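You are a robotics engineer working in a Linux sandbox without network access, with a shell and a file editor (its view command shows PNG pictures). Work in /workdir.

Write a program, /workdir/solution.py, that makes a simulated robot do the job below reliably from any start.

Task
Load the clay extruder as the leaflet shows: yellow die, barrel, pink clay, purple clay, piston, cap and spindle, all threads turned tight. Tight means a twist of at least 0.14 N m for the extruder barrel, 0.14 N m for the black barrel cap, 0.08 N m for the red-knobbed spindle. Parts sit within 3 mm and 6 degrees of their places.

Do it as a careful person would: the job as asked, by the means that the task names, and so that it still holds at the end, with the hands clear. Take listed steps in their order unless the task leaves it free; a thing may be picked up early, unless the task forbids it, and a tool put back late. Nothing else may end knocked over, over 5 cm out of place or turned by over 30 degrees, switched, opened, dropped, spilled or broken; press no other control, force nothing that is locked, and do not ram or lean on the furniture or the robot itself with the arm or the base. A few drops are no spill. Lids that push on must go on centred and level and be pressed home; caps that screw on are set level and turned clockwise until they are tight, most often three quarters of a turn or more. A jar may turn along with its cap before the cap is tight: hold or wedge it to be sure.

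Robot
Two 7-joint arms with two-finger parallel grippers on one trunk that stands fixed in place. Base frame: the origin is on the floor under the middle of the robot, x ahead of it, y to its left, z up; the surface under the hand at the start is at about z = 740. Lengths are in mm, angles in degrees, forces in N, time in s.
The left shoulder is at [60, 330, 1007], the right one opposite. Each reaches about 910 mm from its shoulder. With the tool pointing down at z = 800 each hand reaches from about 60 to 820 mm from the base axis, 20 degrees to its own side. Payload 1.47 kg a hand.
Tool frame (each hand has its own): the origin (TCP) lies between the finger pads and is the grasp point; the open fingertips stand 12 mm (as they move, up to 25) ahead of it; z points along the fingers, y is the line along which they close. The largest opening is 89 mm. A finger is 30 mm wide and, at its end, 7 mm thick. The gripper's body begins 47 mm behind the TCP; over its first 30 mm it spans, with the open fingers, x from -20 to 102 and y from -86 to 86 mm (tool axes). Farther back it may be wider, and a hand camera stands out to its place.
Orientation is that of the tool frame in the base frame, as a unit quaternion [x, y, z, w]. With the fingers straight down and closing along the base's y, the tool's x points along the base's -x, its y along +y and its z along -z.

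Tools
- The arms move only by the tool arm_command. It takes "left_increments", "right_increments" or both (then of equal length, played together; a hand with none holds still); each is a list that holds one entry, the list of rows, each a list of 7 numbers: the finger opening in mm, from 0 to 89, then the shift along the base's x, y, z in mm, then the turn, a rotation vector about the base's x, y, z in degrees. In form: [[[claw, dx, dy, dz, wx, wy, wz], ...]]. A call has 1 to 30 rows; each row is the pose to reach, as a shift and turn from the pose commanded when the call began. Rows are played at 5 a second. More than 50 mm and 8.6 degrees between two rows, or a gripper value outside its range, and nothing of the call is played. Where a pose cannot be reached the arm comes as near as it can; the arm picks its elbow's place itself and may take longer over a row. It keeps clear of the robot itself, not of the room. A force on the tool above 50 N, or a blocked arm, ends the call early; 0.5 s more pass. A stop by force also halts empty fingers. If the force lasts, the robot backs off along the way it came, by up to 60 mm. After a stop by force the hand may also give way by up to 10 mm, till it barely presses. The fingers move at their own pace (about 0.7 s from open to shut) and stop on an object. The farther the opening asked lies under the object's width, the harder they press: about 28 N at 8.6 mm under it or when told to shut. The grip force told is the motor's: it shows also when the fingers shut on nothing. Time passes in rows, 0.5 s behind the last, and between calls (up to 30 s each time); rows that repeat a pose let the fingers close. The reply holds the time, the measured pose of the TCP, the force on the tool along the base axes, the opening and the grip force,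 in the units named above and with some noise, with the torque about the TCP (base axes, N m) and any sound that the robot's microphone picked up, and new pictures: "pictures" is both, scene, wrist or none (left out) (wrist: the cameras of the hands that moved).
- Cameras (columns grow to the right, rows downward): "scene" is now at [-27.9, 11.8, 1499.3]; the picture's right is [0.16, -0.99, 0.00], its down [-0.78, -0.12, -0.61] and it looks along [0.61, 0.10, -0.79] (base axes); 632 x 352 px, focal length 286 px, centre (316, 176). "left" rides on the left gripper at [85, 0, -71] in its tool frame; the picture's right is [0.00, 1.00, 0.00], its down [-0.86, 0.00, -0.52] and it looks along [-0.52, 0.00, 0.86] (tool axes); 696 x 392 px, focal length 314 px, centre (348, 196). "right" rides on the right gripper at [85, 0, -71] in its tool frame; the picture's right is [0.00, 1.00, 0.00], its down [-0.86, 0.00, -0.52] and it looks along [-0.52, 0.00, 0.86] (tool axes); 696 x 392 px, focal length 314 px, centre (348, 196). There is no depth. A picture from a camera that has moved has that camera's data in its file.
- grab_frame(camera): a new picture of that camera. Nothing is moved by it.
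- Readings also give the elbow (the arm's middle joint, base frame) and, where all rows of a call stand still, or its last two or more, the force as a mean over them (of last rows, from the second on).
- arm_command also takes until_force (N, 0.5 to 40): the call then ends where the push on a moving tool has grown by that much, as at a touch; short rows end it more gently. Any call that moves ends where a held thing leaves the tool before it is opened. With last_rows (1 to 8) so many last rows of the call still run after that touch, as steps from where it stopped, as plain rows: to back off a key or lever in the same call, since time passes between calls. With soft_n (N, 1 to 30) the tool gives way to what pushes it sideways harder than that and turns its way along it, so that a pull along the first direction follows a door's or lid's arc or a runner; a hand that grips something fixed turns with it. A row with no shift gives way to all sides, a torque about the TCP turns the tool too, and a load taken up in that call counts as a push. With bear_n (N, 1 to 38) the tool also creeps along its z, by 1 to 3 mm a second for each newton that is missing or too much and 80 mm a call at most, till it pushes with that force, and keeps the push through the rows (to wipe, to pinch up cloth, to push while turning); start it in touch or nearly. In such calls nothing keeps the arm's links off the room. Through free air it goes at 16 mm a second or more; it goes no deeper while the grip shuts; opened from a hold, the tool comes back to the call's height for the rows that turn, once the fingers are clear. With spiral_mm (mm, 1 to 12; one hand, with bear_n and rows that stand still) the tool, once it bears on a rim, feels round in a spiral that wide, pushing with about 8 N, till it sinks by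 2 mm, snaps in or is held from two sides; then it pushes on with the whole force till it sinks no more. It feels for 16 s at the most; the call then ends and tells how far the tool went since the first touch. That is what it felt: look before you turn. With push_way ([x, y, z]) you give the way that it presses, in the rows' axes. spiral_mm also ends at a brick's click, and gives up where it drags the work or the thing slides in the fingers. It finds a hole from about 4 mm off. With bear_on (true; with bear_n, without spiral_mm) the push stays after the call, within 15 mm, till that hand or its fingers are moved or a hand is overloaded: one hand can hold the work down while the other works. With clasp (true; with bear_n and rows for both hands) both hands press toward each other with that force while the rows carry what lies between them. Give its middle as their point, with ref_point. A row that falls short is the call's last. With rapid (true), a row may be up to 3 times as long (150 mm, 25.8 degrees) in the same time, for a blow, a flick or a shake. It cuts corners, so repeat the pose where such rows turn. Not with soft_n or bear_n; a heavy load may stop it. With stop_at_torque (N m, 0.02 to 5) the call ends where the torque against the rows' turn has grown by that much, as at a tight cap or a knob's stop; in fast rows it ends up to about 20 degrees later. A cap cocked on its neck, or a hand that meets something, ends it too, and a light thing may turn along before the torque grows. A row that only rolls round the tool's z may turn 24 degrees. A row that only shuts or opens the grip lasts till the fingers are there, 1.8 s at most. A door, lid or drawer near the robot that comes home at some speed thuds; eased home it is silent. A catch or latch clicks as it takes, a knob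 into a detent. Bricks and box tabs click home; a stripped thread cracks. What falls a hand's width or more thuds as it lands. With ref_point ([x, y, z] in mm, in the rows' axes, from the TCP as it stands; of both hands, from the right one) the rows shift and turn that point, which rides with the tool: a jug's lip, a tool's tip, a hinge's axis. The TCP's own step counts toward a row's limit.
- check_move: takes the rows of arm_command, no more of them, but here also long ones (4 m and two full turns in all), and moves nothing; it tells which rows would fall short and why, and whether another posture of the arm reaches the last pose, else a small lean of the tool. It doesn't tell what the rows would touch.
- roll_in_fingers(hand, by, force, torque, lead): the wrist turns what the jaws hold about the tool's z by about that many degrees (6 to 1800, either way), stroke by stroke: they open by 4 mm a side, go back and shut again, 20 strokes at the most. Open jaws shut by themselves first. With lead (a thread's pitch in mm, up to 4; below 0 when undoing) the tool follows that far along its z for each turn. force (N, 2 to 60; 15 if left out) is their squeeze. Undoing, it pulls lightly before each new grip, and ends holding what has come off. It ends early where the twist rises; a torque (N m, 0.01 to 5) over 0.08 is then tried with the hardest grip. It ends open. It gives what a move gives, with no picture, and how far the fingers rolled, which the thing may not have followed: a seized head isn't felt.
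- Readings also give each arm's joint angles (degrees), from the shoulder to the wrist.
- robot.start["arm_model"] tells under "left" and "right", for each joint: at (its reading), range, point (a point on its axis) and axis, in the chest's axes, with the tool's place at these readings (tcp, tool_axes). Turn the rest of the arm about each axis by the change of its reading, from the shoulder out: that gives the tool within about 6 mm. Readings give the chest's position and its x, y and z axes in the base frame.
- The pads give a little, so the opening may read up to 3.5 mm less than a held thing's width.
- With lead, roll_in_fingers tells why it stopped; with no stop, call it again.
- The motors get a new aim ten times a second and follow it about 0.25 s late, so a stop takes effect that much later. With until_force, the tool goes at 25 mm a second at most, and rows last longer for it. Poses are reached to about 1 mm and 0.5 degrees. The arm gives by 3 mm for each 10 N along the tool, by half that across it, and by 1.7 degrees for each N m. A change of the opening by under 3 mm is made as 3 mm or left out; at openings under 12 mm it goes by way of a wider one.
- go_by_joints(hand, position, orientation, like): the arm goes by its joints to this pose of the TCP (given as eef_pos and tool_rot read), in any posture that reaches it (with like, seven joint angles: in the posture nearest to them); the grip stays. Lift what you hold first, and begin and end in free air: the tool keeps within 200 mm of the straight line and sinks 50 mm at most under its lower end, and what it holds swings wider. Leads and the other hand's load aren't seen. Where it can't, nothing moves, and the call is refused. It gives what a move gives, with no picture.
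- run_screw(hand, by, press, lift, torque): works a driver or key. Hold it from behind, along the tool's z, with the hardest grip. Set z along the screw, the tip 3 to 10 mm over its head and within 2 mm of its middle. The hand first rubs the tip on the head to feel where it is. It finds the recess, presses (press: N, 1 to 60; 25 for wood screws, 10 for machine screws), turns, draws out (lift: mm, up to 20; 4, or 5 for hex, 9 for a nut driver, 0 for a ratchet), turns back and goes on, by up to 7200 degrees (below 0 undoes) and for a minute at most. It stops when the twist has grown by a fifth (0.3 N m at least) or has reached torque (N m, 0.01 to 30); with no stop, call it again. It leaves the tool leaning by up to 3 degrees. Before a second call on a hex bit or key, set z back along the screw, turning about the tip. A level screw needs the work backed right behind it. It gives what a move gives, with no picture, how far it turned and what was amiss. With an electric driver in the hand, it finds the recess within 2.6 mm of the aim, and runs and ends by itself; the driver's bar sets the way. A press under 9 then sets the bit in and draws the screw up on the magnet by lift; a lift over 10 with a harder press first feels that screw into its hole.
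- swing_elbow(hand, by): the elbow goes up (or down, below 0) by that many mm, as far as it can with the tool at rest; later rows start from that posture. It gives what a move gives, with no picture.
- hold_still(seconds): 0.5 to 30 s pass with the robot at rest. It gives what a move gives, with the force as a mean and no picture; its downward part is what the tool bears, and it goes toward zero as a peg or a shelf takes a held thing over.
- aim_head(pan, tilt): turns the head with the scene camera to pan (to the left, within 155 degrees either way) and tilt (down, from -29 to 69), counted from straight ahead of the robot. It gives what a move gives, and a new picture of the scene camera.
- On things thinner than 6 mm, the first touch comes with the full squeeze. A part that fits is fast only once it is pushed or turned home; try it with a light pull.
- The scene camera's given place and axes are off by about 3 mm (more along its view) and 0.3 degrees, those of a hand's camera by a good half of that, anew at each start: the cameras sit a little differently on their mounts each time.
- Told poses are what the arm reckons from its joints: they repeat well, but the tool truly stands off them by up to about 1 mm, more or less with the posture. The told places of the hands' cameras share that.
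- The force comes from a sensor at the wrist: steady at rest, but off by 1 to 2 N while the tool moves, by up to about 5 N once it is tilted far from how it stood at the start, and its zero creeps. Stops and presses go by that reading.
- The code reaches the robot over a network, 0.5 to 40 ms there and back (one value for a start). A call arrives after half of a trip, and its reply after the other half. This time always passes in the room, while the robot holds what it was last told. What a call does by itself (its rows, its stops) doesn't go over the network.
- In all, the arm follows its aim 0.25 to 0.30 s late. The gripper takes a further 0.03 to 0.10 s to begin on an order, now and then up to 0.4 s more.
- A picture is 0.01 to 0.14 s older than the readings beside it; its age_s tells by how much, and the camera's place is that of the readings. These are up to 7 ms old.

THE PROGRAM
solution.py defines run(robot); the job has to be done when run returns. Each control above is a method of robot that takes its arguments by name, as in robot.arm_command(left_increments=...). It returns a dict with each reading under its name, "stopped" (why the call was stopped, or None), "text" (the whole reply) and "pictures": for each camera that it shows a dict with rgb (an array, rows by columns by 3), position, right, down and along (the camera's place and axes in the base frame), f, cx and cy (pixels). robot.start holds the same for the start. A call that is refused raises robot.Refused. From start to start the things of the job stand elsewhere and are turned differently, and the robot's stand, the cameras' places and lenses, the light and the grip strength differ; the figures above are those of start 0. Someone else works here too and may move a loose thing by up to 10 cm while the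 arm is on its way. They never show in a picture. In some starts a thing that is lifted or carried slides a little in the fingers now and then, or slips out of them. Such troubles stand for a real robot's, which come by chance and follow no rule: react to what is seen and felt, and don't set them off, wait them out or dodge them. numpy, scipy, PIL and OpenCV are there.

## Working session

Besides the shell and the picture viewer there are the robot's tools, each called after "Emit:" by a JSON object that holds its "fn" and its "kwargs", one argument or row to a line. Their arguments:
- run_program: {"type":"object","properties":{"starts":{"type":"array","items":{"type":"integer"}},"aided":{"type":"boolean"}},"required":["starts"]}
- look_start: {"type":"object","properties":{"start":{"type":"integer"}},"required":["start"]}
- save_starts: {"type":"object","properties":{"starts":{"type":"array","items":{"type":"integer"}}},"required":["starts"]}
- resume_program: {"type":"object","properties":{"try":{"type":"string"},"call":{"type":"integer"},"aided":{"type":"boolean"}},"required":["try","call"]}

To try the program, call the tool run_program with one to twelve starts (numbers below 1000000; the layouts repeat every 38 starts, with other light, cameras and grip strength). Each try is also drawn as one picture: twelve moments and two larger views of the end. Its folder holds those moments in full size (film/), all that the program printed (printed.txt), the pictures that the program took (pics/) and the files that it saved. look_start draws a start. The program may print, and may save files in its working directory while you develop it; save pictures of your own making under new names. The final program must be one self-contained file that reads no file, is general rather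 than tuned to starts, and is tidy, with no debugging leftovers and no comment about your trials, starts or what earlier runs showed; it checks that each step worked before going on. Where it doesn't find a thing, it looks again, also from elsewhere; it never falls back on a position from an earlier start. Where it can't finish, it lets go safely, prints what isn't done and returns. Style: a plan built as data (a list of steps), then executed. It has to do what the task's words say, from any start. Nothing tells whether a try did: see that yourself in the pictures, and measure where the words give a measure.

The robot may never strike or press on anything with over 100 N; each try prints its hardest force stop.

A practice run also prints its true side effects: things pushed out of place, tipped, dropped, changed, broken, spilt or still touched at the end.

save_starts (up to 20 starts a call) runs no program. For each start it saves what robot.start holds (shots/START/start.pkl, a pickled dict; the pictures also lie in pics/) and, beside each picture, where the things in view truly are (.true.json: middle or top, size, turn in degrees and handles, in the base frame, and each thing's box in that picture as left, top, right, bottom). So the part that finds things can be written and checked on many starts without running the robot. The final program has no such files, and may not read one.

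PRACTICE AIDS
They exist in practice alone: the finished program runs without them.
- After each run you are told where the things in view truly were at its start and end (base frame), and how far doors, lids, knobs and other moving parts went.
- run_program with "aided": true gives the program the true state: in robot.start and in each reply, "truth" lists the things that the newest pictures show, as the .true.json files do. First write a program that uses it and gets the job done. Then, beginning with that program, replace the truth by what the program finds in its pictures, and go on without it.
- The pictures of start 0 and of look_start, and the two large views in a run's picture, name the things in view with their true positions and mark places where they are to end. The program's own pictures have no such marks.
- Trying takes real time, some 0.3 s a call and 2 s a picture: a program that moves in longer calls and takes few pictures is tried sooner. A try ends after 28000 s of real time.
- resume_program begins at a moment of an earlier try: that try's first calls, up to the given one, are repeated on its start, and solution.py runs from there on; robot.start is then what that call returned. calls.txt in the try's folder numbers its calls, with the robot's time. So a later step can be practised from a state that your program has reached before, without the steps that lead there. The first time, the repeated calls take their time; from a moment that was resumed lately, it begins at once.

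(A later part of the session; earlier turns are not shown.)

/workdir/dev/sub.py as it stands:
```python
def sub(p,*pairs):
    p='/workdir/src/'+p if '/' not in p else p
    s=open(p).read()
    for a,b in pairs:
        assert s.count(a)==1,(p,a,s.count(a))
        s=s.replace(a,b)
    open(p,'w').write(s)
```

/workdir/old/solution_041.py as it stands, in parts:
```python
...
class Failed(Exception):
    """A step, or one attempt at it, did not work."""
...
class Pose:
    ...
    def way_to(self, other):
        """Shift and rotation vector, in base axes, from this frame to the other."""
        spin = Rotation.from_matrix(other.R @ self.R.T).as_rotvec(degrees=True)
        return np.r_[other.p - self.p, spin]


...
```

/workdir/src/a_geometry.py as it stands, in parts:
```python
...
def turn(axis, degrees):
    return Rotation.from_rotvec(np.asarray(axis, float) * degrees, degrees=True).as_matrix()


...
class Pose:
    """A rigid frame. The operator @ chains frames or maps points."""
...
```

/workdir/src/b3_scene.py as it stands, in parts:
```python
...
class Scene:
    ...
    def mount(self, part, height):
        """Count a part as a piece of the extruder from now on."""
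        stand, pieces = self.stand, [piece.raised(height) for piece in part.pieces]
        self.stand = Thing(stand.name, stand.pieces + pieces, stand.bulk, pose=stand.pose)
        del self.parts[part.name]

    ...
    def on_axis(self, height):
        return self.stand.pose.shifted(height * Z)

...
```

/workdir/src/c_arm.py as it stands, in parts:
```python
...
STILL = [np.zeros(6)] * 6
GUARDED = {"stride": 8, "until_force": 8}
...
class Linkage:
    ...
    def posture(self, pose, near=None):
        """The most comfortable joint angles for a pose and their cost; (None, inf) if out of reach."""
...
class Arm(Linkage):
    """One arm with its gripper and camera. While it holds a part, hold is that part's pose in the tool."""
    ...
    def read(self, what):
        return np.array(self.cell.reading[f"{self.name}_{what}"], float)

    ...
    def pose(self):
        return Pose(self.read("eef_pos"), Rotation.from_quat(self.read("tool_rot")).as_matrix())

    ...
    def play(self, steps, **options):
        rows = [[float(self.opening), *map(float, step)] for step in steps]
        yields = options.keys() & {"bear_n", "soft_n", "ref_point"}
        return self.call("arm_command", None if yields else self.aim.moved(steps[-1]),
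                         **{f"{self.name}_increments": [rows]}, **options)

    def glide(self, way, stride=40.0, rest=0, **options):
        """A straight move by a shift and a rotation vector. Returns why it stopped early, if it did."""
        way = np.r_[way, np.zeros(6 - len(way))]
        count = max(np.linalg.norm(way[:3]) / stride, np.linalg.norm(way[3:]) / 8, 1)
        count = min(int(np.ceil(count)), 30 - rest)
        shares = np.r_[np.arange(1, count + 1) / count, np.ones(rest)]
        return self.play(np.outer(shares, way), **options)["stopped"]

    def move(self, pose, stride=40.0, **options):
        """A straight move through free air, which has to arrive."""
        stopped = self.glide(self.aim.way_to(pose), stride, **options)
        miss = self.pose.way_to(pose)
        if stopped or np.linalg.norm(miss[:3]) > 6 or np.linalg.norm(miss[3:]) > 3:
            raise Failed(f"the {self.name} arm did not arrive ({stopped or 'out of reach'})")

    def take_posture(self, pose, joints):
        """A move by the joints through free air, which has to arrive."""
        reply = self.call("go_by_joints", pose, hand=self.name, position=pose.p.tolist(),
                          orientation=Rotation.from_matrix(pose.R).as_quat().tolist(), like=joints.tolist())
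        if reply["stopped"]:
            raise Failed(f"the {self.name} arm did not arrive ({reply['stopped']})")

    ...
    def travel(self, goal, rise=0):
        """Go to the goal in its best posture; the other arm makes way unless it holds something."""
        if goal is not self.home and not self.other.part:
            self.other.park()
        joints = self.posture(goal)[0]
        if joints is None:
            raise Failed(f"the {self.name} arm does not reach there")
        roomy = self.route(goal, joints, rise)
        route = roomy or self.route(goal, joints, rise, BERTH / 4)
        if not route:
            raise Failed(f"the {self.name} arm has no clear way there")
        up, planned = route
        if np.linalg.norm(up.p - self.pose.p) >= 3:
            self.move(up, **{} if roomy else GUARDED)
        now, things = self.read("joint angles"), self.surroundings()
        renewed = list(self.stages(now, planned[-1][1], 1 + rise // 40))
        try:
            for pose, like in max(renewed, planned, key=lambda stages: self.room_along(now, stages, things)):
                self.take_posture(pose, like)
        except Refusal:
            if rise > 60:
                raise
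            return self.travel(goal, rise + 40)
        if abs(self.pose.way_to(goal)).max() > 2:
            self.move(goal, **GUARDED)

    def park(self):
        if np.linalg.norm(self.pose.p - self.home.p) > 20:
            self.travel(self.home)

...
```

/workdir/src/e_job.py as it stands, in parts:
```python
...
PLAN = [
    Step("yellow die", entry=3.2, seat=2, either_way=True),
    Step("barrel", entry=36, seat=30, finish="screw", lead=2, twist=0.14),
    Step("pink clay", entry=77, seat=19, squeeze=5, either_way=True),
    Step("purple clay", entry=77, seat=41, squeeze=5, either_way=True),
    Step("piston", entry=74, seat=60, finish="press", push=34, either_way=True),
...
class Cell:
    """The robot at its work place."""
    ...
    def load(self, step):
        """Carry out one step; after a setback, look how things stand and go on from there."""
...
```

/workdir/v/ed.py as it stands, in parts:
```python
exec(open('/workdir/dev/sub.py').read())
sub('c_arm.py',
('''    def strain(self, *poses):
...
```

Emit:
{"fn": "run_program", "kwargs": {
  "starts": [1001,1002,1003,1004,1005,1006,1007,1008,1009,1010,1011,1012]
}}

```text
start 1001: the program ran to its end; ended at 1228 s after 484 calls; force stops 0; side effects: none; picture: runs/041_start1001/film.png
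truly, at the start (base frame, mm): yellow hair die middle [714.0, 214.0, 754.0], turned 9.0 degrees; pink clay slug middle [485.0, 37.0, 760.0], turned -111.0 degrees; purple clay slug middle [426.0, 87.0, 751.0], turned -66.0 degrees; brass piston middle [510.0, 186.0, 757.0], turned 8.0 degrees; extruder barrel middle [579.0, 219.0, 768.0], turned 173.0 degrees; black barrel cap middle [490.0, 386.0, 758.0], turned -117.0 degrees; red-knobbed spindle middle [628.0, -185.0, 760.0], turned -14.0 degrees; green rope die middle [640.0, 255.0, 754.0], turned -90.0 degrees; extruder stand middle [581.0, 100.0, 783.0], turned -90.0 degrees; red ribbon die middle [695.0, 285.0, 754.0], turned -90.0 degrees; brown work board middle [595.0, 100.0, 759.0], turned -90.0 degrees
truly, at the end (base frame, mm): extruder barrel middle [574.0, 100.0, 847.0], turned 115.0 degrees; black barrel cap middle [574.0, 100.0, 888.0], turned 166.0 degrees; red-knobbed spindle middle [574.0, 100.0, 920.0], turned 50.0 degrees; green rope die middle [640.0, 255.0, 754.0], turned -90.0 degrees; clay doughnut middle [540.0, 680.0, 749.0], turned 90.0 degrees; red ribbon die middle [695.0, 285.0, 754.0], turned -90.0 degrees
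Setback: the fingers did not close on the yellow die.
Loaded: yellow die.
Loaded: barrel.
Loaded: pink clay.
Loaded: purple clay.
Loaded: piston.
Loaded: cap.
Loaded: spindle.

start 1002: the program ran to its end; ended at 1179 s after 463 calls; force stops 0; side effects: none; picture: runs/041_start1002/film.png
truly, at the start (base frame, mm): yellow hair die middle [694.0, -165.0, 754.0], turned -174.0 degrees; pink clay slug middle [424.0, -285.0, 751.0], turned -123.0 degrees; purple clay slug middle [456.0, -12.0, 760.0], turned -36.0 degrees; brass piston middle [526.0, -372.0, 757.0], turned -7.0 degrees; extruder barrel middle [720.0, -277.0, 768.0], turned 135.0 degrees; black barrel cap middle [508.0, 189.0, 758.0], turned 50.0 degrees; red-knobbed spindle middle [695.0, -357.0, 760.0], turned 22.0 degrees; extruder stand middle [581.0, -100.0, 783.0], turned -90.0 degrees; green rope die middle [640.0, 55.0, 754.0], turned -90.0 degrees; brown work board middle [595.0, -100.0, 759.0], turned -90.0 degrees; red ribbon die middle [695.0, 85.0, 754.0], turned -90.0 degrees
truly, at the end (base frame, mm): extruder barrel middle [575.0, -101.0, 847.0], turned -102.0 degrees; black barrel cap middle [575.0, -101.0, 888.0], turned -134.0 degrees; red-knobbed spindle middle [575.0, -101.0, 920.0], turned 78.0 degrees; clay doughnut middle [540.0, 480.0, 749.0], turned 90.0 degrees; charm tin middle [550.0, 570.0, 750.0], turned -100.0 degrees
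Loaded: yellow die.
Loaded: barrel.
Loaded: pink clay.
Loaded: purple clay.
Loaded: piston.
Loaded: cap.
Loaded: spindle.

start 1003: the program ran to its end; ended at 1414 s after 565 calls; force stops 0; side effects: none; picture: runs/041_start1003/film.png
truly, at the start (base frame, mm): yellow hair die middle [587.0, 87.0, 754.0], turned 94.0 degrees; pink clay slug middle [461.0, -61.0, 760.0], turned -71.0 degrees; purple clay slug middle [470.0, -23.0, 760.0], turned -144.0 degrees; brass piston middle [482.0, -287.0, 757.0], turned 31.0 degrees; extruder barrel middle [730.0, 131.0, 768.0], turned 97.0 degrees; black barrel cap middle [446.0, 78.0, 758.0], turned -90.0 degrees; red-knobbed spindle middle [587.0, -230.0, 760.0], turned 68.0 degrees; extruder stand middle [581.0, 0.0, 783.0], turned -90.0 degrees; brown work board middle [595.0, 0.0, 759.0], turned -90.0 degrees
truly, at the end (base frame, mm): extruder barrel middle [575.0, 0.0, 847.0], turned 160.0 degrees; black barrel cap middle [575.0, 0.0, 888.0], turned -47.0 degrees; red-knobbed spindle middle [575.0, 0.0, 920.0], turned 76.0 degrees; clay doughnut middle [540.0, 580.0, 749.0], turned 90.0 degrees; charm tin middle [550.0, 670.0, 750.0], turned -100.0 degrees
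Loaded: yellow die.
Loaded: barrel.
Setback: the fingers did not close on the pink clay.
Loaded: pink clay.
Loaded: purple clay.
Loaded: piston.
Loaded: cap.
Setback: the spindle slipped out of the fingers.
Loaded: spindle.

start 1004: the program ran to its end; ended at 1426 s after 584 calls; force stops 0; side effects: none; picture: runs/041_start1004/film.png
truly, at the start (base frame, mm): yellow hair die middle [632.0, 142.0, 754.0], turned -29.0 degrees; pink clay slug middle [513.0, -174.0, 760.0], turned 8.0 degrees; purple clay slug middle [571.0, -289.0, 760.0], turned 179.0 degrees; brass piston middle [541.0, 78.0, 757.0], turned -13.0 degrees; extruder barrel middle [741.0, -84.0, 768.0], turned -12.0 degrees; black barrel cap middle [565.0, 291.0, 758.0], turned -134.0 degrees; red-knobbed spindle middle [666.0, -285.0, 760.0], turned 161.0 degrees; extruder stand middle [631.0, 0.0, 783.0], turned -90.0 degrees; brown work board middle [645.0, 0.0, 759.0], turned -90.0 degrees
truly, at the end (base frame, mm): extruder barrel middle [625.0, 0.0, 847.0], turned 162.0 degrees; black barrel cap middle [625.0, 0.0, 888.0], turned 142.0 degrees; red-knobbed spindle middle [625.0, 0.0, 920.0], turned -12.0 degrees; charm tin middle [600.0, 670.0, 750.0], turned -100.0 degrees
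Setback: the yellow die slipped out of the fingers.
Loaded: yellow die.
Loaded: barrel.
Loaded: pink clay.
Loaded: purple clay.
Loaded: piston.
Loaded: cap.
Loaded: spindle.

start 1005: the program ran to its end; ended at 1339 s after 522 calls; force stops 0; side effects: none; picture: runs/041_start1005/film.png
truly, at the start (base frame, mm): yellow hair die middle [582.0, 199.0, 754.0], turned -101.0 degrees; pink clay slug middle [449.0, 115.0, 760.0], turned -57.0 degrees; purple clay slug middle [423.0, -73.0, 751.0], turned 34.0 degrees; brass piston middle [522.0, 233.0, 757.0], turned -78.0 degrees; extruder barrel middle [749.0, -64.0, 764.0], turned 62.0 degrees; black barrel cap middle [510.0, 309.0, 758.0], turned 35.0 degrees; red-knobbed spindle middle [745.0, -175.0, 756.0], turned 24.0 degrees; extruder stand middle [581.0, 50.0, 783.0], turned -90.0 degrees; green rope die middle [640.0, 205.0, 754.0], turned -90.0 degrees; brown work board middle [595.0, 50.0, 759.0], turned -90.0 degrees; red ribbon die middle [695.0, 235.0, 754.0], turned -90.0 degrees
truly, at the end (base frame, mm): extruder barrel middle [575.0, 50.0, 847.0], turned 169.0 degrees; black barrel cap middle [575.0, 50.0, 888.0], turned -29.0 degrees; red-knobbed spindle middle [575.0, 50.0, 920.0], turned 5.0 degrees; clay doughnut middle [540.0, 630.0, 749.0], turned 90.0 degrees; green rope die middle [640.0, 205.0, 754.0], turned -90.0 degrees; charm tin middle [550.0, 720.0, 750.0], turned -100.0 degrees
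Loaded: yellow die.
Loaded: barrel.
Loaded: pink clay.
Setback: the purple clay is no longer where it was.
Loaded: purple clay.
Loaded: piston.
Loaded: cap.
Loaded: spindle.

start 1006: the program ran to its end; ended at 1242 s after 486 calls; force stops 0; side effects: none; picture: runs/041_start1006/film.png
truly, at the start (base frame, mm): yellow hair die middle [613.0, 150.0, 754.0], turned 28.0 degrees; pink clay slug middle [416.0, 137.0, 749.0], turned 79.0 degrees; purple clay slug middle [501.0, -128.0, 760.0], turned 10.0 degrees; brass piston middle [452.0, 73.0, 757.0], turned 173.0 degrees; extruder barrel middle [722.0, 4.0, 768.0], turned 121.0 degrees; black barrel cap middle [507.0, 297.0, 758.0], turned 167.0 degrees; red-knobbed spindle middle [559.0, -240.0, 755.0], turned 120.0 degrees; extruder stand middle [581.0, 50.0, 783.0], turned -90.0 degrees; brown work board middle [595.0, 50.0, 759.0], turned -90.0 degrees; green rope die middle [640.0, 205.0, 754.0], turned -90.0 degrees
truly, at the end (base frame, mm): extruder barrel middle [575.0, 50.0, 847.0], turned 134.0 degrees; black barrel cap middle [575.0, 50.0, 888.0], turned 70.0 degrees; red-knobbed spindle middle [575.0, 50.0, 920.0], turned 10.0 degrees; clay doughnut middle [540.0, 630.0, 749.0], turned 90.0 degrees; green rope die middle [640.0, 205.0, 754.0], turned -90.0 degrees; charm tin middle [550.0, 720.0, 750.0], turned -100.0 degrees
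Loaded: yellow die.
Loaded: barrel.
Loaded: pink clay.
Loaded: purple clay.
Loaded: piston.
Loaded: cap.
Setback: the right arm did not arrive (out of reach).
Loaded: spindle.

start 1007: the program ran to its end; ended at 1257 s after 507 calls; force stops 0; side effects: none; picture: runs/041_start1007/film.png
truly, at the start (base frame, mm): yellow hair die middle [607.0, 204.0, 754.0], turned 25.0 degrees; pink clay slug middle [420.0, -69.0, 749.0], turned -80.0 degrees; purple clay slug middle [521.0, -91.0, 760.0], turned -105.0 degrees; brass piston middle [419.0, 133.0, 748.0], turned 152.0 degrees; extruder barrel middle [777.0, 116.0, 759.0], turned -7.0 degrees; black barrel cap middle [505.0, 242.0, 758.0], turned 37.0 degrees; red-knobbed spindle middle [561.0, -264.0, 760.0], turned -114.0 degrees; green rope die middle [640.0, 155.0, 754.0], turned -90.0 degrees; extruder stand middle [581.0, 0.0, 783.0], turned -90.0 degrees; brown work board middle [595.0, 0.0, 759.0], turned -90.0 degrees; red ribbon die middle [695.0, 185.0, 754.0], turned -90.0 degrees
truly, at the end (base frame, mm): extruder barrel middle [574.0, 1.0, 847.0], turned -152.0 degrees; black barrel cap middle [574.0, 1.0, 888.0], turned 41.0 degrees; red-knobbed spindle middle [574.0, 1.0, 920.0], turned 120.0 degrees; clay doughnut middle [540.0, 580.0, 749.0], turned 90.0 degrees; charm tin middle [550.0, 670.0, 750.0], turned -100.0 degrees
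Loaded: yellow die.
Loaded: barrel.
Loaded: pink clay.
Loaded: purple clay.
Loaded: piston.
Loaded: cap.
Loaded: spindle.

start 1008: the program ran to its end; ended at 1312 s after 533 calls; force stops 0; side effects: none; picture: runs/041_start1008/film.png
truly, at the start (base frame, mm): yellow hair die middle [750.0, 105.0, 752.0], turned 112.0 degrees; pink clay slug middle [534.0, 396.0, 760.0], turned 58.0 degrees; purple clay slug middle [528.0, -194.0, 760.0], turned -58.0 degrees; brass piston middle [481.0, 24.0, 757.0], turned -18.0 degrees; extruder barrel middle [661.0, -69.0, 768.0], turned 180.0 degrees; black barrel cap middle [553.0, 222.0, 758.0], turned -2.0 degrees; red-knobbed spindle middle [699.0, -139.0, 760.0], turned 125.0 degrees; extruder stand middle [581.0, 100.0, 783.0], turned -90.0 degrees; brown work board middle [595.0, 100.0, 759.0], turned -90.0 degrees; green rope die middle [640.0, 255.0, 754.0], turned -90.0 degrees; red ribbon die middle [695.0, 285.0, 754.0], turned -90.0 degrees
truly, at the end (base frame, mm): extruder barrel middle [574.0, 100.0, 847.0], turned 102.0 degrees; black barrel cap middle [574.0, 100.0, 888.0], turned 135.0 degrees; red-knobbed spindle middle [574.0, 100.0, 920.0], turned 126.0 degrees; green rope die middle [640.0, 255.0, 754.0], turned -90.0 degrees; clay doughnut middle [540.0, 680.0, 749.0], turned 90.0 degrees; red ribbon die middle [695.0, 285.0, 754.0], turned -90.0 degrees
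Setback: the yellow die slipped out of the fingers.
Loaded: yellow die.
Loaded: barrel.
Loaded: pink clay.
Loaded: purple clay.
Loaded: piston.
Loaded: cap.
Loaded: spindle.

start 1009: the program ran to its end; ended at 1389 s after 554 calls; force stops 0; side effects: none; picture: runs/041_start1009/film.png
truly, at the start (base frame, mm): yellow hair die middle [718.0, 3.0, 754.0], turned -145.0 degrees; pink clay slug middle [413.0, 107.0, 749.0], turned -87.0 degrees; purple clay slug middle [456.0, 47.0, 760.0], turned 19.0 degrees; brass piston middle [481.0, 184.0, 757.0], turned 68.0 degrees; extruder barrel middle [685.0, 89.0, 768.0], turned 1.0 degrees; black barrel cap middle [447.0, 240.0, 758.0], turned 137.0 degrees; red-knobbed spindle middle [589.0, -242.0, 760.0], turned -164.0 degrees; extruder stand middle [581.0, 0.0, 783.0], turned -90.0 degrees; brown work board middle [595.0, 0.0, 759.0], turned -90.0 degrees; green rope die middle [640.0, 155.0, 754.0], turned -90.0 degrees
truly, at the end (base frame, mm): extruder barrel middle [575.0, 0.0, 847.0], turned 68.0 degrees; black barrel cap middle [575.0, 0.0, 888.0], turned -50.0 degrees; red-knobbed spindle middle [575.0, 0.0, 920.0], turned 9.0 degrees; clay doughnut middle [540.0, 580.0, 749.0], turned 90.0 degrees; charm tin middle [550.0, 670.0, 750.0], turned -100.0 degrees
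Loaded: yellow die.
Loaded: barrel.
Loaded: pink clay.
Loaded: purple clay.
Loaded: piston.
Loaded: cap.
Loaded: spindle.

start 1010: the program ran to its end; ended at 1469 s after 598 calls; force stops 0; side effects: none; picture: runs/041_start1010/film.png
truly, at the start (base frame, mm): yellow hair die middle [725.0, -19.0, 754.0], turned 102.0 degrees; pink clay slug middle [414.0, 122.0, 749.0], turned 88.0 degrees; purple clay slug middle [477.0, -82.0, 760.0], turned -44.0 degrees; brass piston middle [466.0, -228.0, 757.0], turned -55.0 degrees; extruder barrel middle [696.0, -194.0, 768.0], turned 90.0 degrees; black barrel cap middle [493.0, 93.0, 758.0], turned -34.0 degrees; red-knobbed spindle middle [682.0, -377.0, 760.0], turned -175.0 degrees; extruder stand middle [581.0, -100.0, 783.0], turned -90.0 degrees; brown work board middle [595.0, -100.0, 759.0], turned -90.0 degrees; green rope die middle [640.0, 55.0, 754.0], turned -90.0 degrees; red ribbon die middle [695.0, 85.0, 754.0], turned -90.0 degrees
truly, at the end (base frame, mm): extruder barrel middle [575.0, -100.0, 847.0], turned -134.0 degrees; black barrel cap middle [575.0, -100.0, 888.0], turned 69.0 degrees; red-knobbed spindle middle [575.0, -100.0, 920.0], turned 97.0 degrees; clay doughnut middle [540.0, 480.0, 749.0], turned 90.0 degrees; charm tin middle [550.0, 570.0, 750.0], turned -100.0 degrees
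Setback: the yellow die slipped out of the fingers.
Loaded: yellow die.
Loaded: barrel.
Loaded: pink clay.
Setback: the purple clay is no longer where it was.
Loaded: purple clay.
Setback: the piston slipped out of the fingers.
Setback: the piston slipped out of the fingers.
Loaded: piston.
Loaded: cap.
Loaded: spindle.

start 1011: the program ran to its end; ended at 1353 s after 555 calls; force stops 0; side effects: none; picture: runs/041_start1011/film.png
truly, at the start (base frame, mm): yellow hair die middle [739.0, 196.0, 754.0], turned -166.0 degrees; pink clay slug middle [485.0, 188.0, 760.0], turned 127.0 degrees; purple clay slug middle [453.0, -75.0, 760.0], turned -47.0 degrees; brass piston middle [460.0, 77.0, 757.0], turned -86.0 degrees; extruder barrel middle [686.0, 22.0, 768.0], turned -114.0 degrees; black barrel cap middle [459.0, 250.0, 758.0], turned -169.0 degrees; red-knobbed spindle middle [717.0, -276.0, 760.0], turned -77.0 degrees; extruder stand middle [581.0, 0.0, 783.0], turned -90.0 degrees; green rope die middle [640.0, 155.0, 754.0], turned -90.0 degrees; brown work board middle [595.0, 0.0, 759.0], turned -90.0 degrees; red ribbon die middle [695.0, 185.0, 754.0], turned -90.0 degrees
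truly, at the end (base frame, mm): extruder barrel middle [575.0, -1.0, 847.0], turned 115.0 degrees; black barrel cap middle [575.0, -1.0, 888.0], turned -135.0 degrees; red-knobbed spindle middle [575.0, -1.0, 920.0], turned 81.0 degrees; clay doughnut middle [540.0, 580.0, 749.0], turned 90.0 degrees; charm tin middle [550.0, 670.0, 750.0], turned -100.0 degrees
Setback: the yellow die slipped out of the fingers.
Loaded: yellow die.
Loaded: barrel.
Loaded: pink clay.
Loaded: purple clay.
Loaded: piston.
Loaded: cap.
Loaded: spindle.

start 1012: the program ran to its end; ended at 1373 s after 562 calls; force stops 0; side effects: none; picture: runs/041_start1012/film.png
truly, at the start (base frame, mm): yellow hair die middle [751.0, 64.0, 751.0], turned 127.0 degrees; pink clay slug middle [470.0, 311.0, 760.0], turned 135.0 degrees; purple clay slug middle [485.0, 24.0, 760.0], turned 40.0 degrees; brass piston middle [417.0, -56.0, 748.0], turned 149.0 degrees; extruder barrel middle [705.0, -131.0, 768.0], turned 61.0 degrees; black barrel cap middle [532.0, 328.0, 758.0], turned 28.0 degrees; red-knobbed spindle middle [696.0, -213.0, 760.0], turned 133.0 degrees; extruder stand middle [581.0, 50.0, 783.0], turned -90.0 degrees; brown work board middle [595.0, 50.0, 759.0], turned -90.0 degrees; green rope die middle [640.0, 205.0, 754.0], turned -90.0 degrees
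truly, at the end (base frame, mm): extruder barrel middle [575.0, 51.0, 847.0], turned 160.0 degrees; black barrel cap middle [575.0, 51.0, 888.0], turned -115.0 degrees; red-knobbed spindle middle [575.0, 51.0, 920.0], turned 22.0 degrees; clay doughnut middle [540.0, 630.0, 749.0], turned 90.0 degrees; green rope die middle [640.0, 205.0, 754.0], turned -90.0 degrees; charm tin middle [550.0, 720.0, 750.0], turned -100.0 degrees
Loaded: yellow die.
Loaded: barrel.
Setback: the pink clay is no longer where it was.
Loaded: pink clay.
Loaded: purple clay.
Loaded: piston.
Loaded: cap.
Setback: the right arm did not arrive (out of reach).
Setback: the right arm did not arrive (out of reach).
Setback: the right arm did not arrive (out of reach).
Loaded: spindle.
```

```bash
cd /workdir
for r in 1006 1012; do echo == $r; tail -n +380 runs/041_start$r/calls.txt | awk '{printf "%s:%s:%s ", $1,$2,substr($4,1,3)}'; echo; ls runs/041_start$r/pics | grep png | tail -32 | tr '\n' ' '; done
```

```text
== 1006
380:956.4:arm 381:958.2:arm 382:960.6:arm 383:962.5:arm 384:966.0:go_ 385:968.8:go_ 386:970.5:arm 387:971.3:arm 388:973.0:arm 389:973.8:arm 390:975.8:arm 391:977.4:go_ 392:979.0:go_ 393:980.8:go_ 394:983.6:go_ 395:984.8:go_ 396:993.2:arm 397:993.9:arm 398:995.5:arm 399:996.3:arm 400:1001.3:arm 401:1003.4:go_ 402:1005.3:go_ 403:1007.6:arm 404:1008.4:arm 405:1011.5:arm 406:1013.5:arm 407:1015.9:arm 408:1017.9:arm 409:1020.0:go_ 410:1021.8:go_ 411:1024.2:go_ 412:1025.5:arm 413:1027.0:go_ 414:1028.2:go_ 415:1029.8:go_ 416:1034.2:arm 417:1036.2:arm 418:1038.0:go_ 419:1039.8:go_ 420:1046.4:arm 421:1047.2:arm 422:1048.9:arm 423:1049.7:arm 424:1052.1:arm 425:1053.7:arm 426:1054.9:arm 427:1056.7:arm 428:1058.9:arm 429:1060.8:go_ 430:1062.6:go_ 431:1064.4:arm 432:1066.9:arm 433:1068.1:arm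 434:1069.3:arm 435:1070.5:arm 436:1071.7:arm 437:1072.9:arm 438:1074.0:arm 439:1075.0:arm 440:1076.8:arm 441:1079.2:arm 442:1080.1:arm 443:1081.6:arm 444:1083.9:go_ 445:1085.5:go_ 446:1086.9:go_ 447:1088.5:go_ 448:1090.8:go_ 449:1092.9:go_ 450:1094.5:go_ 451:1096.2:go_ 452:1098.4:arm 453:1099.2:arm 454:1101.5:arm 455:1103.1:arm 456:1105.7:arm 457:1106.6:arm 458:1108.3:go_ 459:1109.9:go_ 460:1111.4:go_ 461:1113.5:go_ 462:1114.6:arm 463:1117.6:arm 464:1119.6:arm 465:1125.0:arm 466:1187.1:rol 467:1212.3:rol 468:1213.5:arm 469:1215.5:arm 470:1216.9:arm 471:1218.7:arm 472:1221.0:arm 473:1223.4:arm 474:1225.5:go_ 475:1227.0:go_ 476:1228.6:go_ 477:1230.2:arm 478:1230.9:arm 479:1232.5:arm 480:1233.3:arm 481:1234.7:arm 482:1236.3:go_ 483:1237.7:go_ 484:1240.0:go_ 485:1242.1:go_ 
236_right.png 249_left.png 251_left.png 270_left.png 272_left.png 278_left.png 280_left.png 285_left.png 300_right.png 302_right.png 326_left.png 328_left.png 360_left.png 362_left.png 368_left.png 370_left.png 374_left.png 387_right.png 389_right.png 407_left.png 409_left.png 432_left.png 434_left.png 443_right.png 445_right.png 450_right.png 469_left.png 471_left.png 501_left.png 504_left.png 528_left.png 530_left.png == 1012
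380:866.6:arm 381:868.1:arm 382:869.6:arm 383:870.4:arm 384:871.6:arm 385:873.4:go_ 386:875.8:go_ 387:882.1:go_ 388:883.9:go_ 389:888.6:arm 390:889.4:arm 391:890.9:arm 392:891.7:arm 393:893.2:arm 394:894.9:arm 395:895.6:arm 396:897.2:arm 397:899.0:go_ 398:901.2:go_ 399:904.6:arm 400:909.0:arm 401:911.3:go_ 402:913.0:go_ 403:919.6:arm 404:920.4:arm 405:922.1:arm 406:922.8:arm 407:924.3:arm 408:925.8:arm 409:926.5:arm 410:927.9:arm 411:929.8:go_ 412:932.2:go_ 413:936.3:arm 414:938.7:go_ 415:940.5:go_ 416:946.5:arm 417:947.2:arm 418:948.7:arm 419:949.5:arm 420:951.0:arm 421:952.5:arm 422:953.2:arm 423:954.4:arm 424:956.3:go_ 425:958.7:go_ 426:960.9:arm 427:963.3:go_ 428:965.1:go_ 429:971.1:arm 430:971.9:arm 431:973.4:arm 432:974.1:arm 433:975.8:arm 434:977.4:arm 435:978.5:arm 436:980.7:arm 437:982.5:arm 438:983.7:arm 439:985.6:go_ 440:988.0:go_ 441:989.8:arm 442:992.4:arm 443:994.3:arm 444:996.7:go_ 445:998.2:go_ 446:999.4:arm 447:1000.1:arm 448:1001.9:arm 449:1002.7:arm 450:1005.2:arm 451:1006.0:arm 452:1007.4:go_ 453:1008.7:go_ 454:1010.0:go_ 455:1011.2:arm 456:1014.1:arm 457:1016.1:arm 458:1021.5:arm 459:1083.5:rol 460:1095.9:rol 461:1097.0:arm 462:1099.0:arm 463:1100.3:arm 464:1102.1:arm 465:1104.7:arm 466:1106.6:arm 467:1110.0:go_ 468:1112.6:go_ 469:1113.4:arm 470:1114.2:arm 471:1115.7:arm 472:1116.4:arm 473:1118.2:arm 474:1120.0:go_ 475:1122.0:go_ 476:1124.1:go_ 477:1131.7:arm 478:1132.5:arm 479:1134.8:arm 480:1136.4:arm 481:1140.9:arm 482:1142.9:go_ 483:1144.8:go_ 484:1146.5:arm 485:1147.2:arm 486:1150.3:arm 487:1152.1:arm 488:1154.5:arm 489:1157.0:arm 490:1158.9:go_ 491:1161.9:go_ 492:1164.8:go_ 493:1165.9:arm 494:1167.3:go_ 495:1168.7:go_ 496:1170.1:go_ 497:1175.1:arm 498:1177.0:arm 499:1178.5:go_ 500:1180.1:go_ 501:1181.8:go_ 502:1189.4:arm 503:1190.2:arm 504:1191.8:arm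 505:1192.6:arm 506:1194.3:arm 507:1195.8:arm 508:1197.0:arm 509:1198.6:arm 510:1199.8:arm 511:1201.7:go_ 512:1204.0:go_ 513:1205.3:go_ 514:1208.2:arm 515:1209.4:arm 516:1210.5:arm 517:1211.7:arm 518:1212.9:arm 519:1213.8:arm 520:1216.0:arm 521:1218.4:arm 522:1219.2:arm 523:1220.0:arm 524:1220.8:arm 525:1221.6:arm 526:1223.2:go_ 527:1224.6:go_ 528:1226.0:go_ 529:1227.6:go_ 530:1229.8:go_ 531:1232.0:go_ 532:1233.5:go_ 533:1235.4:arm 534:1236.2:arm 535:1238.5:arm 536:1240.1:arm 537:1242.6:arm 538:1243.4:arm 539:1246.2:go_ 540:1248.8:go_ 541:1250.0:arm 542:1253.0:arm 543:1254.7:arm 544:1261.3:arm 545:1324.0:rol 546:1349.5:rol 547:1350.7:arm 548:1352.4:arm 549:1353.8:arm 550:1355.5:arm 551:1358.1:arm 552:1360.1:arm 553:1362.6:go_ 554:1364.0:go_ 555:1365.2:arm 556:1366.0:arm 557:1367.5:arm 558:1368.3:arm 559:1369.7:arm 560:1371.4:go_ 561:1373.4:go_ 
352_left.png 354_left.png 386_left.png 388_left.png 393_left.png 395_left.png 400_left.png 412_right.png 414_right.png 425_right.png 427_right.png 437_right.png 439_right.png 452_right.png 454_right.png 465_right.png 467_right.png 479_right.png 481_right.png 496_left.png 498_left.png 521_left.png 523_left.png 529_right.png 531_right.png 537_right.png 556_left.png 558_left.png 588_left.png 590_left.png 611_left.png 613_left.png 
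```

View /workdir/runs/041_start1012/film.png

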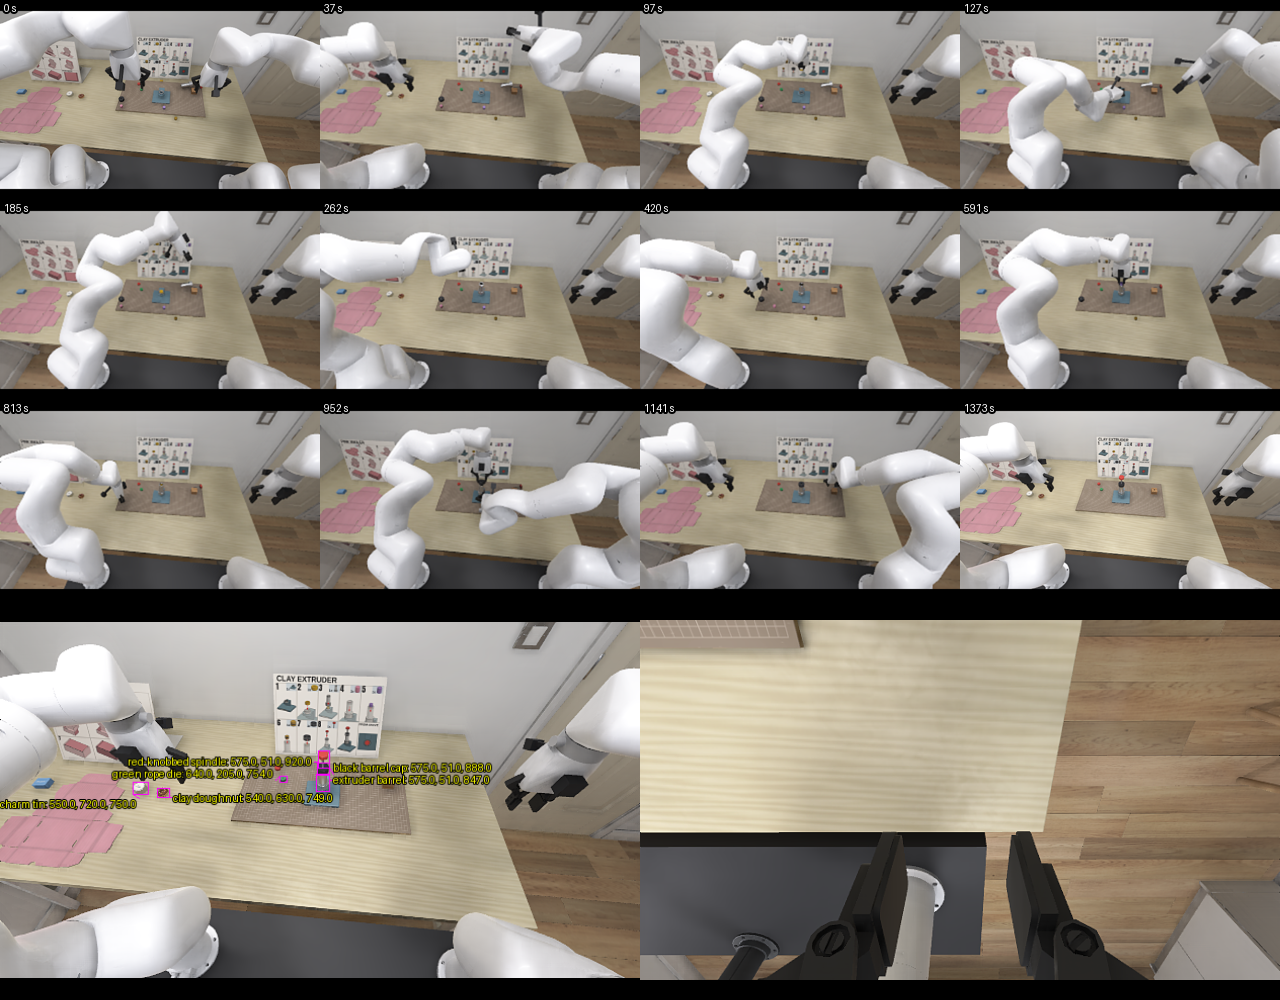

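```bash
cd /workdir && cat > dev/x3.py <<'E'

import pickle
np.set_printoptions(precision=1, suppress=True, linewidth=200)
def run(robot):
    print(robot.start['text'][:900])
    d=pickle.load(open('/workdir/shots/0/start.pkl','rb')); robot.start['pictures']=d['pictures']; robot.start.setdefault('arm_model',d['arm_model'])
    c=Cell(robot); S=c.scene
    S.board.pose=Pose([595,50,749]); S.stand.pose=Pose([575,51,817]); S.leaflet.pose=Pose([790,0,740],turn(Y,22))
    for s in PLAN[:6]: S.mount(S.parts[s.part],s.seat)
    S.parts['spindle'].pose=S.on_axis(113)
    a=c.arms[1]; a.opening=a.width
    _c=Cell.call
    def call(c,control,**k):
        r=_c(c,control,**k)
        print(control,np.array(k['right_increments'][0])[[0,-1]] if 'right_increments' in k else k['position'], len(k.get('right_increments',[[]])[0]))
        print('   ',[l for l in r['text'].split('\n') if not l.startswith(('left','chest','head','time','right_w','right_t','right_g'))])
        return r
    Cell.call=call
    for _ in range(5):
        try: a.park(); break
        except Failed as e: print(e)
E
./mk dev/x3.py
```

```text
1600 solution.py
```

Emit:
{"fn": "resume_program", "kwargs": {
  "try": "041_start1012",
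  "call": 521,
  "aided": true
}}

```text
start 1012: the program ran to its end; ended at 1231 s after 9 calls; force stops 0; side effects: none; picture: runs/042_start1012/film.png
truly, at the start (base frame, mm): yellow hair die middle [751.0, 64.0, 751.0], turned 127.0 degrees; pink clay slug middle [470.0, 311.0, 760.0], turned 135.0 degrees; purple clay slug middle [485.0, 24.0, 760.0], turned 40.0 degrees; brass piston middle [417.0, -56.0, 748.0], turned 149.0 degrees; extruder barrel middle [705.0, -131.0, 768.0], turned 61.0 degrees; black barrel cap middle [532.0, 328.0, 758.0], turned 28.0 degrees; red-knobbed spindle middle [696.0, -213.0, 760.0], turned 133.0 degrees; extruder stand middle [581.0, 50.0, 783.0], turned -90.0 degrees; brown work board middle [595.0, 50.0, 759.0], turned -90.0 degrees; green rope die middle [640.0, 205.0, 754.0], turned -90.0 degrees
truly, at the end (base frame, mm): yellow hair die middle [575.0, 51.0, 819.0], turned 103.0 degrees; pink clay slug middle [576.0, 52.0, 836.0], turned -31.0 degrees; purple clay slug middle [575.0, 51.0, 858.0], turned -159.0 degrees; brass piston middle [575.0, 51.0, 877.0], turned -27.0 degrees; extruder barrel middle [575.0, 51.0, 847.0], turned 165.0 degrees; black barrel cap middle [575.0, 51.0, 888.0], turned -106.0 degrees; red-knobbed spindle middle [575.0, 51.0, 930.0], turned 164.0 degrees; clay doughnut middle [540.0, 630.0, 749.0], turned 90.0 degrees; green rope die middle [640.0, 205.0, 754.0], turned -90.0 degrees; charm tin middle [550.0, 720.0, 750.0], turned -100.0 degrees
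   0. ]
 [43.1  0.   0.  29.7  0.   0.   0. ]] 1
    ['right_eef_pos: [525.1, 72.3, 1010.4]', 'right_joint angles: [56.8, 66.5, 21.8, 29.8, 99.5, -89.8, 95.3]', 'right_elbow: [201.0, -78.0, 1078.9]', 'right hand out of reach, approached as far as the arm can: row 1 (row 1: the arm is stretched; short by 20.0 mm and 0.0 degrees)', "right joints allow a turn about the tool's z of: [80.0, -270.0]"]
the right arm did not arrive (out of reach)
arm_command [[43.1  0.   0.  19.6  0.   0.   0. ]
 [43.1  0.   0.  19.6  0.   0.   0. ]] 1
    ['right_eef_pos: [524.2, 70.9, 1019.5]', 'right_joint angles: [57.1, 66.7, 22.2, 27.4, 99.2, -90.4, 93.3]', 'right_elbow: [200.0, -77.0, 1077.9]', 'right hand out of reach, approached as far as the arm can: row 1 (row 1: the arm is stretched; short by 10.0 mm and 0.0 degrees)', "right joints allow a turn about the tool's z of: [80.0, -270.0]"]
the right arm did not arrive (out of reach)
arm_command [[43.1  0.   0.  10.5  0.   0.   0. ]
 [43.1  0.   0.  10.5  0.   0.   0. ]] 1
    ['right_eef_pos: [524.0, 70.7, 1025.0]', 'right_joint angles: [55.8, 65.4, 26.3, 29.8, 95.7, -91.3, 94.3]', 'right_elbow: [202.0, -79.9, 1086.2]', 'right hand out of reach, approached as far as the arm can: row 1 (row 1: the arm is stretched; short by 6.0 mm and 0.0 degrees)', "right joints allow a turn about the tool's z of: [80.0, -270.0]"]
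go_by_joints [681.8005294249692, 51.389146047552074, 1203.8791373811544] 0
    ['right_eef_pos: [682.1, 51.1, 1203.7]', 'right_joint angles: [41.0, 47.0, 22.3, 49.8, 76.2, -58.4, 71.6]', 'right_elbow: [234.0, -152.9, 1170.9]']
go_by_joints [734.5741688758169, 11.97736045794812, 1315.9992857306252] 0
    ['right_eef_pos: [734.7, 11.8, 1316.1]', 'right_joint angles: [27.4, 27.9, 15.4, 70.9, 58.3, -24.5, 49.6]', 'right_elbow: [215.0, -233.9, 1242.0]']
go_by_joints [719.812474454983, -81.645862362696, 1281.25114263626] 0
    ['right_eef_pos: [719.6, -81.5, 1281.1]', 'right_joint angles: [13.1, 8.9, 10.3, 92.1, 39.4, 8.3, 27.0]', 'right_elbow: [152.0, -299.1, 1287.9]']
go_by_joints [615.1330559553488, -255.83961324667698, 1151.025105150025] 0
    ['right_eef_pos: [614.5, -254.9, 1151.6]', 'right_joint angles: [-1.8, -9.9, 5.7, 112.7, 19.5, 42.0, 6.1]', 'right_elbow: [60.9, -324.9, 1305.1]']
go_by_joints [380.0999999999999, -419.79999999999984, 1029.9999999999995] 0
    ['right_eef_pos: [380.9, -419.5, 1029.7]', 'right_joint angles: [-15.4, -28.6, -0.2, 133.4, -0.1, 75.1, -15.7]', 'right_elbow: [-31.0, -305.0, 1288.8]']
```

```bash
cd /workdir && cp old/solution_041.py solution.py
```

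```text
(no output)
```

```bash
cd /workdir
python - <<'E'
exec(open('/workdir/dev/sub.py').read())
sub('c_arm.py',
('''            self.move(up, **{} if roomy else GUARDED)
''','''            if self.glide(self.aim.way_to(up), **{} if roomy else GUARDED):
                raise Failed(f"the {self.name} arm met something on its way out")
            if np.linalg.norm(up.p - self.pose.p) > 6:  # a nearly stretched arm falls short on a straight line
                self.take_posture(up, self.posture(up, self.read("joint angles"))[0])
'''))
E
cat > dev/x4.py <<'E'

_tp=Arm.take_posture; DROP={}
def _tp2(a,pose,joints):
    if a.part:
        if 'rng' not in G: G['rng']=np.random.default_rng(int(np.asarray(a.cell.robot.start['pictures']['scene']['rgb']).sum()))
        n=a.part.name
        if n not in DROP: DROP[n]=G['rng'].choice([0,1,2,99],p=[.3,.17,.08,.45])
        DROP[n]-=1
        if DROP[n]==-1:
            log('DROP',n,'at',(a.pose@a.hold).p); print('DROP',n)
            a.cell.call('arm_command',**{a.name+'_increments':[[[a.width+14,0,0,0,0,0,0]]*4]})
            a.opening=0.0; a.play(STILL)
    return _tp(a,pose,joints)
Arm.take_posture=_tp2
E
./mkd dev/x4.py; grep -h -B3 "slipped" runs/03[345]_*/log.txt | grep "stop \|picked\|slipped" | cut -c1-130
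```

```text
1705 solution.py
[43 97s cpu22] picked yellow die w 23.1 28.2 hold [15.1  0.1 22.7] [-49.6   0.  -28.7]
[46 102s cpu22]       stop travel go_by_joints stopped (left hand): the held thing left the tool; the commanded pose is now the me
[46 102s cpu22] FAILED in insert the yellow die slipped out of the fingers
[278 646s cpu102] picked purple clay w 18.8 6.0 hold [ 2.1  0.2 25.8] [-14.7  -0.1 -55.4]
[282 655s cpu102] FAILED in insert the purple clay slipped out of the fingers
[238 570s cpu63] FAILED in pick the purple clay slipped out of the fingers
[280 679s cpu82] picked piston w 19.6 27.9 hold [-0.   0.2 24.7] [  0.    0.  -57.3]
[281 680s cpu82]       stop travel arm_command stopped in row 4 (left hand): the held thing left the tool; the commanded pose is n
[281 680s cpu82] FAILED in insert the piston slipped out of the fingers
[42 109s cpu32] picked yellow die w 23.1 28.0 hold [ 0.1 -0.  24.1] [  0.2   0.  -57.3]
[44 112s cpu33]       stop travel go_by_joints stopped (left hand): the held thing left the tool; the commanded pose is now the me
[44 112s cpu33] FAILED in insert the yellow die slipped out of the fingers
[556 1293s cpu140]       stop travel go_by_joints stopped (right hand): the held thing left the tool; the commanded pose is now th
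[556 1293s cpu140] FAILED in lay_down the spindle slipped out of the fingers
[90 208s cpu46] picked barrel w 28.9 28.3 hold [ 9.8 -0.2 20.3] [-57.3   0.1  -0. ]
[91 210s cpu46]       stop travel arm_command stopped in row 3 (right hand): the held thing left the tool; the commanded pose is n
[91 210s cpu46] FAILED in insert the barrel slipped out of the fingers
[503 1222s cpu176] picked spindle w 7.4 27.2 hold [ 4.5  0.6 19. ] [ 55.3  -0.  -14.9]
[504 1224s cpu176]       stop travel arm_command stopped in row 4 (right hand): the held thing left the tool; the commanded pose i
[504 1224s cpu176] FAILED in insert the spindle slipped out of the fingers
[552 1314s cpu185] picked spindle w 7.4 27.5 hold [ 4.6  0.4 18.4] [ 55.4  -0.1 -14.8]
[553 1315s cpu186]       stop travel arm_command stopped in row 4 (right hand): the held thing left the tool; the commanded pose i
[553 1315s cpu186] FAILED in insert the spindle slipped out of the fingers
[42 113s cpu35] picked yellow die w 22.8 27.6 hold [-0.3  0.3 23.9] [ -0.1   0.1 -57.3]
[44 116s cpu36]       stop travel go_by_joints stopped (left hand): the held thing left the tool; the commanded pose is now the me
[44 116s cpu36] FAILED in insert the yellow die slipped out of the fingers
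```

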